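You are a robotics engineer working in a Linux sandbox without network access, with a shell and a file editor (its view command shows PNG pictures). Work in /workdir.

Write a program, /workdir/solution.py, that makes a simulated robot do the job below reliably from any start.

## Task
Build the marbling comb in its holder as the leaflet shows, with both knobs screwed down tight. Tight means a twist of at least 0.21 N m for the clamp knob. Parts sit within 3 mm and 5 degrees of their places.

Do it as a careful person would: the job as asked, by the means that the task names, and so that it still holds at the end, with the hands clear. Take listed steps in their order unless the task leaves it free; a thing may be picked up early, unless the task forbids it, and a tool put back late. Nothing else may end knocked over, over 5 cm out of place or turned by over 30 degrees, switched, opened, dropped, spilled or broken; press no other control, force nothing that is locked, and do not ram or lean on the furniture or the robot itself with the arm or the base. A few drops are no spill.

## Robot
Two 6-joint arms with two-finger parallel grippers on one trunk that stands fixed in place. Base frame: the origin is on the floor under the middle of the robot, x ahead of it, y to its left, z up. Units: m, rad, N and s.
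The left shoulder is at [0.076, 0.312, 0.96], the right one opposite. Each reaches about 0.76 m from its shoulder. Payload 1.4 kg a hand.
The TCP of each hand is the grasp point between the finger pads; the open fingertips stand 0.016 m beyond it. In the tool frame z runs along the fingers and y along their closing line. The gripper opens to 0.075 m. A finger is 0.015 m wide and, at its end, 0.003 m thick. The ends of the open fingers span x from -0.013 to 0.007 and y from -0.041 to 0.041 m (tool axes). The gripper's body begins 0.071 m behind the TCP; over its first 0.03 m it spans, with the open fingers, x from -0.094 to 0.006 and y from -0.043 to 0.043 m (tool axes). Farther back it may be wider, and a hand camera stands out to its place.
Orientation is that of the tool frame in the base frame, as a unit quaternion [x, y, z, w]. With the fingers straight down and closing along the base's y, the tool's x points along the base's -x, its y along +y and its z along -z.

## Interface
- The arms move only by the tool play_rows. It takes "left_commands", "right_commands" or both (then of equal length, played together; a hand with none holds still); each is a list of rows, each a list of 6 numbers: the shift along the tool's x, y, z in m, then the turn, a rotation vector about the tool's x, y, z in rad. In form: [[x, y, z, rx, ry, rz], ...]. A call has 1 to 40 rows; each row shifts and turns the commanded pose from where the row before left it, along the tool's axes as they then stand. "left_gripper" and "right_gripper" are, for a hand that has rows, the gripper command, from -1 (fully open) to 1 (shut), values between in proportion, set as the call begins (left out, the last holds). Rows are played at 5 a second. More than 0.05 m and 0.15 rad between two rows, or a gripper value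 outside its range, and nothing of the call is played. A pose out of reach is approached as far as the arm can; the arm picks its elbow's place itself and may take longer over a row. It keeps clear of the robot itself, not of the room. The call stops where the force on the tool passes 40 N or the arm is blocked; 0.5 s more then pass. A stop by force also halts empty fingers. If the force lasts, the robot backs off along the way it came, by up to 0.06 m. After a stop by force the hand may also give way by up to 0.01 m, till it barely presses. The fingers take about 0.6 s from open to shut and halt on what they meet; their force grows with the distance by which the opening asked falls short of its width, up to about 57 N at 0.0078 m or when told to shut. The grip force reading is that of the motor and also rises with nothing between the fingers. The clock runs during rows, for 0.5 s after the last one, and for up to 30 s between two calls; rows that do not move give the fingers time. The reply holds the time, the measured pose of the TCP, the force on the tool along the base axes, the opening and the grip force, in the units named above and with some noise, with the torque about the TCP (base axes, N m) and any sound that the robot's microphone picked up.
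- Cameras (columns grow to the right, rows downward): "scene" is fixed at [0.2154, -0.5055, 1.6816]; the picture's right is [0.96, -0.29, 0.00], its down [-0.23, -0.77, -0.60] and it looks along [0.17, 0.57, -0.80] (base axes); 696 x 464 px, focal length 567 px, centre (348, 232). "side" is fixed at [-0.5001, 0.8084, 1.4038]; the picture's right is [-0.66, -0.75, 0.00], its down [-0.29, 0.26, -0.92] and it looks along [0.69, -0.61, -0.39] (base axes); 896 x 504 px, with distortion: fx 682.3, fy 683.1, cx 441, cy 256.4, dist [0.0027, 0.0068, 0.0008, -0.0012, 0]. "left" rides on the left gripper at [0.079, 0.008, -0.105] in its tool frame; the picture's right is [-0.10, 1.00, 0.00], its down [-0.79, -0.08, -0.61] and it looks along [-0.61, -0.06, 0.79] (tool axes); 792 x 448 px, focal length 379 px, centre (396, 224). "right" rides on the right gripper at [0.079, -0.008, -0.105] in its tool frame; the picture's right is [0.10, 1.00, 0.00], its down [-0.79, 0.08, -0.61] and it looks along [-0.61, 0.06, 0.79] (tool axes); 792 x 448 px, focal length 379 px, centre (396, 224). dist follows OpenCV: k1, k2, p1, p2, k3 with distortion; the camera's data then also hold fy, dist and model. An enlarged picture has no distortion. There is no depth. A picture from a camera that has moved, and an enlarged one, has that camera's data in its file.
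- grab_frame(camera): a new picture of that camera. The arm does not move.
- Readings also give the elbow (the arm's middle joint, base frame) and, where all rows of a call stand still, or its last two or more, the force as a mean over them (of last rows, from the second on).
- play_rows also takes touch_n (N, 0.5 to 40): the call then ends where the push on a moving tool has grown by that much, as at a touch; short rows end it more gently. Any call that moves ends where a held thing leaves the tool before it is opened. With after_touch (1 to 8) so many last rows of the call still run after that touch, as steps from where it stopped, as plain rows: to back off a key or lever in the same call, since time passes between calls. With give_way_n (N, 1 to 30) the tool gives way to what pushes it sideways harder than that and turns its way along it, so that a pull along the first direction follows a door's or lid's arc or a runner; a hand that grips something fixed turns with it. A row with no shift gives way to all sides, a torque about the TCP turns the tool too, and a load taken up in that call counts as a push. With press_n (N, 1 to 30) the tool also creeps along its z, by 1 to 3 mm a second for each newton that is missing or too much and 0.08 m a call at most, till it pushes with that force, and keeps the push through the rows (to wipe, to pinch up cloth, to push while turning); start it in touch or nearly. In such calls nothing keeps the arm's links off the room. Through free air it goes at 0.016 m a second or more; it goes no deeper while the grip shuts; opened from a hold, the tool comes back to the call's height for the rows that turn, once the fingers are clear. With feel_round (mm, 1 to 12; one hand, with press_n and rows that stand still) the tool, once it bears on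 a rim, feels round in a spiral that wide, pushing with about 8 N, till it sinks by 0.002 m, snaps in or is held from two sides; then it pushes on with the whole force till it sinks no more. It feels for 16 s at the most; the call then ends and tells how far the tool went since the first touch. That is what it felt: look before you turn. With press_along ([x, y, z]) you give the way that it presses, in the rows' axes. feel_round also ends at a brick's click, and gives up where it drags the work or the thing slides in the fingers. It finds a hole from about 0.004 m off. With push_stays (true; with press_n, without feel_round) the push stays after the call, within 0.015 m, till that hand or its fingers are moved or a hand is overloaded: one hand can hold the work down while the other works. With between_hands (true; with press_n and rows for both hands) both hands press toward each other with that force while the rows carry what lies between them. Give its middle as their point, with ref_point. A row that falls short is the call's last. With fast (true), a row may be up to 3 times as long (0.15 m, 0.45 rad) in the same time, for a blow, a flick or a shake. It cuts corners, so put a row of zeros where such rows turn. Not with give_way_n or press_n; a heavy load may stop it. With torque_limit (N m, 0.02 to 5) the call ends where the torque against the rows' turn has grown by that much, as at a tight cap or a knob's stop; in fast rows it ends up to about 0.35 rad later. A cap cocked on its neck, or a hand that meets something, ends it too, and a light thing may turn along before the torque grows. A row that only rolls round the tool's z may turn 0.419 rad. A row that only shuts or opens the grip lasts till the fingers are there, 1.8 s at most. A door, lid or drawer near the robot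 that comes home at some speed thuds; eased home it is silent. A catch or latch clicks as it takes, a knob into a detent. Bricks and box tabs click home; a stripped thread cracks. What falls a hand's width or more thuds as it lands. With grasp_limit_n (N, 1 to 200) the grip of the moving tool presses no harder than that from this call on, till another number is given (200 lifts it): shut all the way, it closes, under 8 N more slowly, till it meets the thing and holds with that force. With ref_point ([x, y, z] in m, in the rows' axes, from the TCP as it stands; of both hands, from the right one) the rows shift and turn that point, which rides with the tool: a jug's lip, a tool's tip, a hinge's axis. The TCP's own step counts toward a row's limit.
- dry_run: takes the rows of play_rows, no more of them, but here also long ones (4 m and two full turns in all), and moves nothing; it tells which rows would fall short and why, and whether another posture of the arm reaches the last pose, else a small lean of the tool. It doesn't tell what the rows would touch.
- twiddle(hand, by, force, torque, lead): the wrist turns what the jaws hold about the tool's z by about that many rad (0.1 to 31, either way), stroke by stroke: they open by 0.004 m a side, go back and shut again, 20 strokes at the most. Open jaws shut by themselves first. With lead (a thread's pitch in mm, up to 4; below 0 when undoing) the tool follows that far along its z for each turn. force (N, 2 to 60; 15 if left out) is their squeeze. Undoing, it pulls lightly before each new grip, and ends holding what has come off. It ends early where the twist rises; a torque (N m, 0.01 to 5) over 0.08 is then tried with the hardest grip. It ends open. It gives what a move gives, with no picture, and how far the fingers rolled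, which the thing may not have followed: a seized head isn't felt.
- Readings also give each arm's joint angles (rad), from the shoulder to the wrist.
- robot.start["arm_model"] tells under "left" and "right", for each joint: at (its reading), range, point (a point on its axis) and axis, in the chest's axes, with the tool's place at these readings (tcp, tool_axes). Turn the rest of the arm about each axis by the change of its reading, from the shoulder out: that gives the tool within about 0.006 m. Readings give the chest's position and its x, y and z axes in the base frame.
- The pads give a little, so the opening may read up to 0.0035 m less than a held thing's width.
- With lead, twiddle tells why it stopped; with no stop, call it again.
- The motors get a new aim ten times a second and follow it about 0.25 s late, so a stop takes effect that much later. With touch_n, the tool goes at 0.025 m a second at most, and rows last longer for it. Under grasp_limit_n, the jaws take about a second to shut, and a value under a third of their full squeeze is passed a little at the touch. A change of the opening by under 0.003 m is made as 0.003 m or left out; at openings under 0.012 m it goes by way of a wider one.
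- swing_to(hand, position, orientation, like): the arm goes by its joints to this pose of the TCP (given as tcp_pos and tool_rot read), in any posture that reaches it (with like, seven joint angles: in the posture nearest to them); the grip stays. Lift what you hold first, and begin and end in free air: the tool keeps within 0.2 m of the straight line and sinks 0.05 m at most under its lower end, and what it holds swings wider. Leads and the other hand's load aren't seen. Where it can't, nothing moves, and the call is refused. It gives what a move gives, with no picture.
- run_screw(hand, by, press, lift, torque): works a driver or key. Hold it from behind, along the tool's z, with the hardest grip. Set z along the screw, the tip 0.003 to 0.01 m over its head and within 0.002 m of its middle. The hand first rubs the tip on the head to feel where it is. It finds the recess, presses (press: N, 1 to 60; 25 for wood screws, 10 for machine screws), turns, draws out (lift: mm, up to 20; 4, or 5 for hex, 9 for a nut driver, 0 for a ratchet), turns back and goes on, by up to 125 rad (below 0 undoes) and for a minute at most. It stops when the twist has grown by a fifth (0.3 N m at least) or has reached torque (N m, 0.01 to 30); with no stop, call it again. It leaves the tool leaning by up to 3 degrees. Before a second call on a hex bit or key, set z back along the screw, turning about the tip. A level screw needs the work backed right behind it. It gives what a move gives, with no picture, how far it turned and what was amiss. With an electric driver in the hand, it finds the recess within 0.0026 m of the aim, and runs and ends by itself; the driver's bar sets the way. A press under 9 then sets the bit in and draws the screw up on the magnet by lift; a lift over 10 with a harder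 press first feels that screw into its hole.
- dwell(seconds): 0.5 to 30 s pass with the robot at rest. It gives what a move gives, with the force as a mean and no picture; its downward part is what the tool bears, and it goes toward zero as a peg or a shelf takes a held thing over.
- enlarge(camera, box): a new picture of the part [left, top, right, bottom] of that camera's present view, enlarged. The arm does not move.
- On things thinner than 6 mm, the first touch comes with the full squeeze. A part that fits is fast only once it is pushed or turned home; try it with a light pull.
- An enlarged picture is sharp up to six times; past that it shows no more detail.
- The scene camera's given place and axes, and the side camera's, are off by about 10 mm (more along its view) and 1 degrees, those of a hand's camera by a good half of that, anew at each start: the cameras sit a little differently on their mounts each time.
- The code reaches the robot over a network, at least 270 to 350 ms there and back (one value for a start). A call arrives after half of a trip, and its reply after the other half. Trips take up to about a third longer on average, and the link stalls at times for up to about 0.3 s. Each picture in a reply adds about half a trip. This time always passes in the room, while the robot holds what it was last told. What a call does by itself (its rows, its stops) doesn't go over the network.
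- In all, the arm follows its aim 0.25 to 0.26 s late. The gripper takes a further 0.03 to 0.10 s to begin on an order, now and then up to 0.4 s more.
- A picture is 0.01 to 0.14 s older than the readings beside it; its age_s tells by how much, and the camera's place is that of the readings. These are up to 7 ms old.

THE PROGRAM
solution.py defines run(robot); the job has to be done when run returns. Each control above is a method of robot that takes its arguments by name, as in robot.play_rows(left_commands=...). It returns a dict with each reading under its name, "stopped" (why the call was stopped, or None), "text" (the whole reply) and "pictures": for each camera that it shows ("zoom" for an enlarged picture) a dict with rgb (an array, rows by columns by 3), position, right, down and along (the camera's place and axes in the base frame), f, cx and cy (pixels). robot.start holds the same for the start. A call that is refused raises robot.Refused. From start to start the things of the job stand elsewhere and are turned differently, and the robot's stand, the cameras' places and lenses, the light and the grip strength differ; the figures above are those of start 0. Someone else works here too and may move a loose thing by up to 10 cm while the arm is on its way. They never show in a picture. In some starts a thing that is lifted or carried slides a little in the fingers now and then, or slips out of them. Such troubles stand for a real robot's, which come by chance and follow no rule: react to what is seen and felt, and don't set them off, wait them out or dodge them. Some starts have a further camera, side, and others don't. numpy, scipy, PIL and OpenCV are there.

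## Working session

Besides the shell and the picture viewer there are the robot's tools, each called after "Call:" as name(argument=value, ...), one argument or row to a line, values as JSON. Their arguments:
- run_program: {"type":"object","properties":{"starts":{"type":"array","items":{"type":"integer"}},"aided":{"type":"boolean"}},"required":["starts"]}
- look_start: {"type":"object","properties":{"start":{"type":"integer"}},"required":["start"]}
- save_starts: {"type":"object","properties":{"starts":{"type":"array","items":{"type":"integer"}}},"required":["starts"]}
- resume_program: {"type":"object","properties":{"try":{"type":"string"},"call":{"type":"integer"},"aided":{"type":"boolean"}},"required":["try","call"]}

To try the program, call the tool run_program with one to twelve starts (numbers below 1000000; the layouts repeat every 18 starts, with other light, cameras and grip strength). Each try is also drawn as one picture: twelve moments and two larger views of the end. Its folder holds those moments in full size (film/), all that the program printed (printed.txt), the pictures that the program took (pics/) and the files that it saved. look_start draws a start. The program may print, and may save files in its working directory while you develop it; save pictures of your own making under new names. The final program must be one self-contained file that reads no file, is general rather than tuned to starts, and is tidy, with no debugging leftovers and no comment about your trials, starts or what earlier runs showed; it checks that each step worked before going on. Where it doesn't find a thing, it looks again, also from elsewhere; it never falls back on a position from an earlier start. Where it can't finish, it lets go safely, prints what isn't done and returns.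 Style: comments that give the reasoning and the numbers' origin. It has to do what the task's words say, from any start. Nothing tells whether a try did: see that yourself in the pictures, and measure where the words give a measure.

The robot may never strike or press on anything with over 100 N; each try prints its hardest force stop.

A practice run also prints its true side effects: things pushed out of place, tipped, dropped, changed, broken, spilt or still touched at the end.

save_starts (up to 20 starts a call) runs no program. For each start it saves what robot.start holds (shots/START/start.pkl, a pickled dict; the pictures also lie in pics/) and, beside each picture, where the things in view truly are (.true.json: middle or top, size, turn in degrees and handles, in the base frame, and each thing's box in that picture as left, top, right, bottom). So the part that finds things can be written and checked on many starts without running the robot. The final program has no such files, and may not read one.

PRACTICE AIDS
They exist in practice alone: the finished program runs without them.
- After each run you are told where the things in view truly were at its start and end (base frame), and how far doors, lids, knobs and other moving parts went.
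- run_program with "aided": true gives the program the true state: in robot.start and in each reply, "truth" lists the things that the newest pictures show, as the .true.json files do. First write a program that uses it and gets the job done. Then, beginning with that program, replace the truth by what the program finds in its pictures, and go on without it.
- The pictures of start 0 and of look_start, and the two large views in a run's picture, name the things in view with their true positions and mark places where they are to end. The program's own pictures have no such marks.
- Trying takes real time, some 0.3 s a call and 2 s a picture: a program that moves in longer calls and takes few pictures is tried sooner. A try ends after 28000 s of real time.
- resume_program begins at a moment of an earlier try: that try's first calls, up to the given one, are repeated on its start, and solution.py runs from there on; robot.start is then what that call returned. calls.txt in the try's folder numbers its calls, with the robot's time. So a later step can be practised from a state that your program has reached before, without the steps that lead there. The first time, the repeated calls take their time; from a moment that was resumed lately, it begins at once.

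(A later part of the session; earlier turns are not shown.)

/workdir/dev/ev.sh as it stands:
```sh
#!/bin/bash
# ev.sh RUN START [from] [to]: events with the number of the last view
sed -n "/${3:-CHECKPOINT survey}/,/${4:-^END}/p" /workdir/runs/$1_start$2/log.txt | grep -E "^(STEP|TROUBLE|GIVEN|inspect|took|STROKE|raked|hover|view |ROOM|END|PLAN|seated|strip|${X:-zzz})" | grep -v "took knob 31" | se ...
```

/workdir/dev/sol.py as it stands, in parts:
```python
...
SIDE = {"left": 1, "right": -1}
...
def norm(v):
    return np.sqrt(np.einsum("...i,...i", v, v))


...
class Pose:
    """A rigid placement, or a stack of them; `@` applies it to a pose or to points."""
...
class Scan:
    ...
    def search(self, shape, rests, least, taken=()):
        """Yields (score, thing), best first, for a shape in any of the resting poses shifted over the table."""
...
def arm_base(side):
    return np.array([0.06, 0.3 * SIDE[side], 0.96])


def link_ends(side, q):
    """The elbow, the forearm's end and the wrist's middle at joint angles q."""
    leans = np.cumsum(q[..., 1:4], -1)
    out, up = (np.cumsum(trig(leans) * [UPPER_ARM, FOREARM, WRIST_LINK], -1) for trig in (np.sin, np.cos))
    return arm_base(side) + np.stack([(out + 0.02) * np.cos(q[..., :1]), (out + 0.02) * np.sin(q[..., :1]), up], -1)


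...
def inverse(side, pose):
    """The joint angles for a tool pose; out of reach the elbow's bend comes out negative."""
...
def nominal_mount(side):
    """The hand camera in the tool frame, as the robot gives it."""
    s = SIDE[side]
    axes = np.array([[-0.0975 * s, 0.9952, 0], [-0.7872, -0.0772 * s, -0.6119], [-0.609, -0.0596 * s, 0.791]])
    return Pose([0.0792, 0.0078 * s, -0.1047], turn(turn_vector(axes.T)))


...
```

```bash
cd /workdir; sed -n '/^STEP 13/,/^GIVEN/p' runs/023_start86/log.txt | grep -E "^(TROUBLE|STROKE|raked|inspect guide|toil|candidate guide)" | sed -E 's/persist:[0-9]+\///' | tr -s ' ' | cut -c1-135 | head -60
```

```text
inspect guide peg 0.96 259 0.7 [ 1.4 0.8 1. -1.2 0.6 -1. ] at [ 79.4 -63. 8.1] 0.0
toil [0.73 0.43]
STROKE right 0.029 [ 75. -11. 7.] [ 0. -61. 0.] 74 0.035 to [ 73. -81.]
raked [ 1.5 1.6 -0.7]
inspect guide peg 0.98 308 0.85 [ 15.8 -25.9 0.1 -0.8 0.7 13.5] at [ 90. -103. 8.2] 0.02982687448888016
STROKE right 0.034 [ 67. -59. 7.] [ 2. -58. 0.] 68 0.035 to [ 78. -131.]
raked [1.8 0.7 0.9]
inspect guide peg 0.92 168 0.75 [24.6 16.1 0.4 -0.2 -6.7 15.3] at [ 106. -108.9 8.6] 0.03268907511169369
STROKE right 0.047 [ 73. -140. 7.] [ 7. 56. 0.] 57 0.035 to [104. -75.]
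raked [-1.6 -0.2 -1.6]
inspect guide peg 0.94 243 0.77 [ 2. 6.9 0.5 -0.4 -0.3 -2.7] at [106.3 -76.7 9.1] 0.03345699958982838
STROKE right 0.03 [ 80. -99. 5.] [ 1. 44. 0.] 57 0.035 to [103. -47.]
raked [ 1.6 -1.3 -1.8]
inspect guide peg 0.99 323 0.91 [ 0.1 7.7 -1.3 -0.4 1. 11.4] at [104. -46.4 7.8] 0.03257277013049251
STROKE right 0.019 [ 71. -70. 6.] [ 9. 36. 0.] 63 0.035 to [103. -23.]
raked [-2.8 -0. -1.9]
inspect guide peg 0.98 278 0.8 [ 4.1 3.8 1.5 -0.2 1.1 -0.4] at [107.3 -25.1 9.3] 0.030885376262508854
inspect guide peg 0.99 306 0.8 [-1.5 1.2 -0.3 0.3 0. 0. ] at [105.9 -23.9 9. ] 0.0
toil [0.8 0.5]
TROUBLE a clamp bar is out of reach insert:2123/fetch_for:2023/fetch:1980/rake:1946/fetch:1983
candidate guide peg 0.23 0.66 1151 [-22. 246. -65.] 122
candidate guide peg 0.07 0.47 972 [-182. 228. -63.] -33
inspect guide peg 0.52 109 0.57 [ 5.5 4.1 -0.7 3. -6.4 -122.6] at [-176.1 232.3 7.4] 0.0
inspect guide peg 0.43 58 0.66 [ 8.5 3.5 0.3 -3.7 -2.1 -25.7] at [-173.1 231.6 8.4] 0.03
inspect guide peg 0.55 114 0.4 [ -4.2 6.3 0. -0.7 2.5 -98.1] at [-185.7 234.7 8.1] 0.07
inspect guide peg 0.59 89 0.53 [ -6.2 6.7 -0.1 2.2 -1.1 -34.4] at [-187.7 235.2 7.9] 0.1
TROUBLE a guide peg is not where it was insert:2123/fetch_for:2023/fetch:1976/inspect:1665
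candidate guide peg 0.32 0.8 1189 [-21. 245. -66.] 121
inspect guide peg 0.96 302 0.68 [0.5 1.9 2.5 1.2 0.5 1.7] at [-20.6 246.4 7.5] 0.0
toil [0.41 0.31]
STROKE right 0.053 [ 48. 215. 8.] [-146. -21. 0.] 24 0.06 to [-112. 208.]
raked [1.1 0.7 0.7]
inspect guide peg 0.96 272 0.68 [-26.2 -26.5 2. -0.7 0.4 43.7] at [-116.2 191.7 9.5] 0.049851251135784286
inspect guide peg 0.95 247 0.71 [-3.1 1.7 0.2 -6.7 1.2 0.8] at [-119.3 193.5 9.7] 0.0
inspect guide peg 0.96 289 0.78 [ 1.6 -4. 0.8 -0.9 1. 2.8] at [-161.5 -379. 8.3] 0.0
TROUBLE no guide peg is in sight insert:2123/fetch_for:2021/find:1502
candidate guide peg 0.22 0.72 610 [103. -26. -63.] -85
inspect guide peg 0.99 297 0.84 [2.5 1.3 1.2 0. 0. 0. ] at [105.9 -25. 8.7] 0.0
toil [0.8 0.5]
TROUBLE a clamp bar is out of reach insert:2123/fetch_for:2023/fetch:1980/rake:1946/fetch:1983
candidate guide peg 0.07 0.49 1053 [-179. 225. -65.] -43
inspect guide peg 0.53 138 0.46 [ 4.6 4.1 0. 1.6 -0.8 -13.4] at [-174.3 229. 6.4] 0.0
inspect guide peg 0.61 118 0.38 [ 2.7 15. -0.5 4. 2.9 -76.1] at [-175.9 240. 5.9] 0.03
inspect guide peg 0.43 116 0.39 [ -1.4 -0.9 -0.6 -0.5 1.1 -114.2] at [-180.4 224.2 5.8] 0.07
inspect guide peg 0.45 120 0.35 [ -0.5 0.8 -0.5 -1.4 1.9 -110.4] at [-179.4 225.8 5.9] 0.1
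TROUBLE a guide peg is not where it was insert:2123/fetch_for:2023/fetch:1974/inspect:1665
candidate guide peg 0.08 0.44 1166 [-179. 229. -65.] -44
candidate guide peg 0.07 0.59 157 [105. -19. -63.] -88
inspect guide peg 0.98 305 0.88 [ 0.7 -5.9 0.9 0.4 0.4 2.4] at [105.4 -24.6 8.5] 0.0
toil [0.79 0.49]
TROUBLE a clamp bar is out of reach insert:2123/fetch_for:2023/fetch:1980/rake:1946/fetch:1983
TROUBLE no guide peg is in sight insert:2123/fetch_for:2021/find:1502
candidate guide peg 0.07 0.6 166 [ 97. -19. -63.] -97
inspect guide peg 0.98 306 0.83 [ 8.7 -5.4 0.7 -0.4 1.6 11.6] at [105.3 -24.8 8.4] 0.0
toil [0.79 0.49]
TROUBLE a clamp bar is out of reach insert:2123/fetch_for:2023/fetch:1980/rake:1946/fetch:1983
```

```bash
cd /workdir; X="meeting|face|in hand|on |STOP" W=150 dev/ev.sh 023 76 "^STEP 15" "^STEP 16" | grep -v knob | head -64
```

```text
: STEP 15 cork strip 751.1 131
130: inspect cork strip 0.78 184 0.97 [-0.6 -0.5 0.1 0.1 -0. -0.1] at [-91. 28. 14.7] 0.0
130: PLAN cork strip right 0.67 [ -0. -140. 6.8] [ 127. -127. -0.] None
131: hover 0.76 106 [-0.8 -0.3 -0.9] [ 0.4 -0.8 -0.7]
131: took cork strip 44.0 43.4
131: face [-6. 0. -2.] -10 1.0 0.95
131: meeting [ 0.486 -0.195 0.9011] -28 0.22
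131: took cork strip 4.0 0.0
131: TROUBLE the left fingers missed a cork strip lay:2233/fetch_strip:2226/hand_over:1797/grasp:1686
132: seated cork strip 0.46 99 0 [-0.4 0.2 -9.2 1.3 0. 0. ]
142: strip cork strip [np.float64(0.38), np.float64(0.49), np.float64(0.39), np.float64(0.36)]
142: strip clamp bar [np.float64(0.62), np.float64(0.42), np.float64(0.43), np.float64(0.38)]
143: inspect cork strip 1.0 312 0.94 [22.3 -6.9 -1.5 -0.7 0.2 0.1] at [ -11.3 -399.1 2.8] 0.0
143: PLAN cork strip right 0.24 [ -0. -37.5462 12.9502] [-110. -110. 30.] None
144: hover 0.99 128 [1.6 0.9 0.9] [-0.2 -1.3 -1.8]
144: took cork strip 44.0 43.0
144: face [-6. 30. -2.] 0 1.0 0.85
144: TROUBLE the hands find no place to meet lay:2233/fetch_strip:2226/hand_over:1787/meeting:1780
145: seated cork strip 0.46 104 0 [ 0.1 -0.1 6.7 3.8 -0.1 0.1]
155: strip cork strip [np.float64(0.47), np.float64(0.48), np.float64(0.48), np.float64(0.45)]
155: strip clamp bar [np.float64(0.6), np.float64(0.46), np.float64(0.43), np.float64(0.37)]
156: inspect cork strip 1.0 312 0.98 [ 1.7 4. -1.3 0.3 0.3 -0.5] at [-221.6 27.9 3.2] 0.0
156: PLAN cork strip right 0.32 [ -0. -42.4538 12.9502] [ 110. -110. -30.] None
157: hover 0.98 90 [-0.4 1. 0.4] [ 1. -0. -1.1]
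157: took cork strip 44.0 43.0
157: face [-6. 30. -2.] 0 1.0 0.85
157: meeting [ 0.5016 -0.1139 0.906 ] -8 0.24
157: took cork strip 4.0 3.1
159: in hand 0.88 211 [ 3.5 -0.4 -2.6 0.9 -0.3 -0.2]
161: in hand 0.9 216 [-0.2 0.6 -0. -0. 0.1 0.1]
163: in hand 0.9 218 [ 0.1 0.3 0.2 -0. 0.1 -0.2]
163: on 0 [[-0.5, 0.5, -8.1], [0.2, 0.5, -8.1]] [-0.1 0.9 0.8]
165: seated cork strip 0.85 190 0 [-0.1 0.5 15.6 0.3 0. 0. ]
165: TROUBLE a cork strip does not seem to sit in its place lay:2245/confirm:2113
166: seated cork strip 0.95 226 0 [-0.2 0.2 16. -0.1 -0.1 -0.1]
166: STOP clock: 1064.6
167: seated cork strip 0.98 253 0 [-0.2 0.6 16. -0. 0. -0.1]
167: STOP clock: 1077.1
168: seated cork strip 0.99 255 0 [-0.3 0.5 15.9 -0.1 0.1 -0.2]
168: STOP clock: 1090.0
168: TROUBLE a cork strip does not go home recover:2405/review:2385
169: seated cork strip 0.94 238 0 [ 0. 0.6 15.9 -0.1 -0.2 -0.1]
169: STOP clock: 1110.8
170: seated cork strip 0.95 249 0 [-0.3 0.2 16.1 0. -0.2 0. ]
170: STOP clock: 1133.8
171: seated cork strip 0.99 248 0 [ 0.7 -0.3 -0.4 -0. 0.2 -0.1]
171: STEP 16 clamp bar 1143.3 188
```

```bash
cd /workdir; grep -B12 -A1 "TROUBLE something is in" runs/023_start78/log.txt | tr -s ' ' | cut -c1-170; echo; grep -B6 "TROUBLE the left camera" runs/023_start72/log.txt | tr -s ' ' | cut -c1-170; echo;  grep -B12 "TROUBLE the right hand stopped" runs/023_start78/log.txt | tr -s ' ' | cut -c1-220 | tail -8
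```

```text
view 36
inspect thick pin 0.92 223 0.96 [ 4.8 -8.4 5.3 0.8 -1.3 0. ] at [-188.2 -261.1 64.8] 0.0
PLAN thick pin right 0.97 [-5.1609 -0. 4.7291] [ -0. -132. -0.] None
play left 221.5 24 [0.2818 0.431 0.9789] [-1.8 -0.9 1. ] [-0.3 0.2 -0.2] [-0.1 0.7 0.4] [0.01 0.01 0.03] 0.0221 0.0 
play right 224.4 10 [ 0.4339 -0.279 0.8329] [2.1 1.4 0.8] [-0.2 0.1 0.1] [0.01 0.46 0.77] [ 0. 0.02 -0.01] 0.0207 0.0 
look right [-0.12 -0.33 -0.19] [ 0.01 0.08 -0.08]
view 37
hover 0.58 132 [-4.5 4.7 -3.2] [ 0.7 -5.9 -4.1]
settle [-2.2 -1.7 0. ] [ 0.2 -0.1 -0.2]
play right 227.0 3 [ 0.4367 -0.2762 0.8337] [1.6 0.4 0. ] [-0.1 0.3 -0.2] [-0.8 0.29 0.08] [-0.02 0. -0.01] 0.0207 0.1 
settle [0.6 1.4 1. ] [-0.1 -0.3 0.4]
play right 229.3 4 [ 0.4431 -0.2765 0.8167] [-5.6 -0.8 -6.1] [-0.7 1.7 -0.7] [0.21 0.29 3.82] [ 0.05 0.04 -0.04] 0.0207 0.0 
TROUBLE something is in the way of the right hand persist:2418/insert:2123/fetch_for:2023/fetch:1985/take:1714/descend:1679
play right 231.1 5 [ 0.4393 -0.2769 0.8635] [-1.1 -0.4 1.8] [-0.1 0.3 -0.3] [-1.1 1.4 -1. ] [ 0. -0.03 0.01] 0.0207 0.1 

play left 863.9 3 [0.4002 0.0945 0.7876] [-1.5 -4.1 -1.3] [-1.2 0.4 -0.2] [-0.56 0.35 -1.06] [0.07 0.01 0. ] 0.0175 46.4 
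settle [-0.5 -0.6 -0.1] [ 0.1 0.1 -0.2]
play left 865.5 3 [0.4013 0.0954 0.7866] [-1. -0.9 -3.5] [ 0. 0.1 -0.2] [-0.87 0.35 -0.35] [-0.09 0.04 -0.02] 0.0175 46.6 
play left 867.1 3 [0.4019 0.0957 0.7865] [-1.6 -1.2 -3.4] [ 0.2 0.1 -0.2] [-1.12 0.03 0.09] [0. 0.02 0. ] 0.0276 0.2 
play left 869.0 5 [0.4023 0.0947 0.8428] [-1.5 -0.5 -1.8] [ 0.1 0.1 -0. ] [ 0.1 0.4 -0.3] [-0.03 -0.03 0.01] 0.0276 0.0 
viewpoint left 1818 0.0
TROUBLE the left camera has no view of its work persist:2418/insert:2123/fetch_for:2023/fetch:1976/inspect:1655/view_of:1619/viewpoint:1284

right_tool_rot: [0.496, -0.501, 0.517, -0.485]
right_ft_force: [0.1, 1.0, -1.1]
right_torque: [-0.05, -0.03, 0.02]
right_opening: 0.0636
right_grip_force: 0.0
right_joint angles: [0.749, 0.96, 0.0, 1.819, -1.215, 2.356, -1.602]
right_elbow: [0.233, -0
TROUBLE the right hand stopped on its way: fell short persist:2417/recover:2403/empty_hands:2398/park:1232/go:1229
```

```bash
cd /workdir; cp -r src src_024pre; cat > dev/t60.py <<'E'
from sv import *
import re
def seg(a,b,n=12): return np.linspace(a,b,n)
for f in sorted(glob.glob('/workdir/runs/02[13]_start*/log.txt')):
    T=open(f).read()
    for m in re.finditer(r'\n(play [^\n]*)\nSTOP (clock.*?right_elbow)',T,re.S):
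        head,t=m.group(1),m.group(2)
        if 'touch' in head or 'torque' in head or 'twist' in head: continue
        try:
            P={s:Pose(eval(re.search(s+r'_tcp_pos: (\[.*?\])',t).group(1)),Rotation.from_quat(eval(re.search(s+r'_tool_rot: (\[.*?\])',t).group(1))).as_matrix()) for s in SIDE}
        except Exception as e: continue
        parts={}
        for s in SIDE:
            q=inverse(s,P[s]); e=link_ends(s,q)
            parts[s]=dict(upper=seg(arm_base(s),e[0]),fore=seg(e[0],e[1]),wrist=seg(e[1],e[2]),body=P[s]@seg(np.array([-.044,0,-.166]),np.array([-.044,0,-.07])),fing=P[s]@seg(np.array([-.04,0,-.07]),np.array([0,0,.01])),cam=(P[s]@nominal_mount(s).p)[None])
        d=sorted((norm(a[:,None]-b).min(),ka,kb) for ka,a in parts['left'].items() for kb,b in parts['right'].items())
        if d[0][0]<0.25: print(f.split('/')[3],head.split()[1:3],head[-62:],[(round(x*1e3),a,b) for x,a,b in d[:3]])
E
cd dev; python t60.py | cut -c1-250 | head -30
```

```text
021_start54 ['right', '455.2'] [-3.1 -1.   0.1] [ 0.2 -3.4  3.9] [0.04 0.03 0.01] 0.0316 0.0  [(104, 'upper', 'wrist'), (104, 'upper', 'body'), (111, 'cam', 'fing')]
021_start54 ['right', '456.3'] .7 -0.8  0.1] [ 0.3 -3.1  4.1] [-0.01 -0.01 -0.02] 0.0316 0.1  [(104, 'upper', 'wrist'), (104, 'upper', 'body'), (111, 'cam', 'fing')]
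021_start54 ['right', '467.0'] 2.   -0.3 -23.3] [-0.1  2.   2.2] [-0.02 -0.02  0.01] 0.0 0.1  [(105, 'upper', 'wrist'), (106, 'upper', 'body'), (152, 'upper', 'fore')]
021_start54 ['right', '468.1'] [ -2.   -0.3 -23.3] [0.3 1.2 2.5] [ 0.02  0.   -0.01] 0.0 0.0  [(105, 'upper', 'wrist'), (106, 'upper', 'body'), (152, 'upper', 'fore')]
021_start54 ['right', '469.3'] [ -1.9  -0.4 -23.2] [1.3 3.6 2.3] [ 0.01 -0.01  0.  ] 0.0 0.1  [(106, 'upper', 'wrist'), (106, 'upper', 'body'), (152, 'upper', 'fore')]
021_start54 ['right', '797.7']  ] [0.3 0.  0.1] [-0.3 -0.3  1.5] [-0.05 -0.01  0.03] 0.0 0.1  [(196, 'upper', 'wrist'), (196, 'upper', 'body'), (236, 'fing', 'body')]
021_start55 ['right', '374.9'] [-1.2  0.7  0.1] [-1.3 -1.8  3.3] [0.   0.02 0.02] 0.0319 0.1  [(115, 'cam', 'fing'), (133, 'fing', 'fing'), (162, 'cam', 'body')]
021_start55 ['right', '376.0'] .6  0.2  0. ] [-1.  -2.6  3. ] [ 0.02 -0.02 -0.01] 0.0319 0.0  [(115, 'cam', 'fing'), (133, 'fing', 'fing'), (162, 'cam', 'body')]
021_start61 ['right', '275.3'] [-2.  -0.3  0.8] [-1.6 -3.9  3.7] [0.01 0.06 0.01] 0.0323 0.1  [(81, 'fing', 'fing'), (89, 'body', 'fing'), (135, 'fing', 'body')]
021_start61 ['right', '276.4'] .  -0.2  0.1] [-2.  -2.6  3.5] [ 0.02  0.02 -0.03] 0.0323 0.0  [(81, 'fing', 'fing'), (89, 'body', 'fing'), (135, 'fing', 'body')]
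021_start61 ['right', '285.4']   -0.7 -18.2] [-0.6 -1.4  3.4] [ 0.02 -0.01 -0.01] 0.0003 0.2  [(174, 'upper', 'wrist'), (175, 'upper', 'body'), (222, 'upper', 'fing')]
021_start61 ['right', '286.5']   -0.7 -18.2] [-0.9 -1.3  2.8] [-0.02  0.    0.03] 0.0003 0.0  [(174, 'upper', 'wrist'), (175, 'upper', 'body'), (222, 'upper', 'fing')]
021_start61 ['right', '287.6']   -0.7 -18.2] [-1.  -1.4  2.4] [-0.02  0.02  0.  ] 0.0003 0.0  [(174, 'upper', 'wrist'), (174, 'upper', 'body'), (222, 'upper', 'fing')]
021_start61 ['right', '600.0'] .2 -0.2  0.2] [-0.4 -1.9  1.3] [-0.02 -0.01 -0.02] 0.0003 0.0  [(209, 'upper', 'wrist'), (209, 'upper', 'body'), (241, 'upper', 'fore')]
023_start72 ['right', '1175.0'] ear the other arm); the commanded pose is now the measured one [(107, 'body', 'fing'), (114, 'wrist', 'fing'), (122, 'fing', 'fing')]
023_start78 ['right', '1567.2']   46.  -32.6] [ 0.4 -0.1 -1.9] [-0.02 -0.04  0.  ] 0.0636 0.1  [(68, 'fing', 'fing'), (77, 'fing', 'body'), (104, 'cam', 'wrist')]
023_start78 ['right', '1571.1']   53.9 -34.4] [ 0.8  0.3 -1.7] [-0.02 -0.04  0.  ] 0.0636 0.2  [(68, 'fing', 'fing'), (77, 'fing', 'body'), (102, 'cam', 'wrist')]
023_start78 ['right', '1573.7']   39.3 -24.9] [ 0.1  1.  -1.1] [-0.05 -0.03  0.02] 0.0636 0.0  [(68, 'fing', 'fing'), (77, 'fing', 'body'), (102, 'cam', 'wrist')]
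023_start78 ['right', '1574.8'] [ 0. -0.  0.] [ 0.8  0.4 -0.4] [-0.05 -0.05 -0.04] 0.0636 0.1  [(68, 'fing', 'fing'), (77, 'fing', 'body'), (102, 'cam', 'wrist')]
023_start88 ['right', '1307.5']  1.7 -0.3 -0.2] [-1.6 -1.3 -1. ] [ 0.01 -0.01  0.03] 0.0 38.5  [(106, 'body', 'fing'), (108, 'wrist', 'fing'), (130, 'fing', 'fing')]
```

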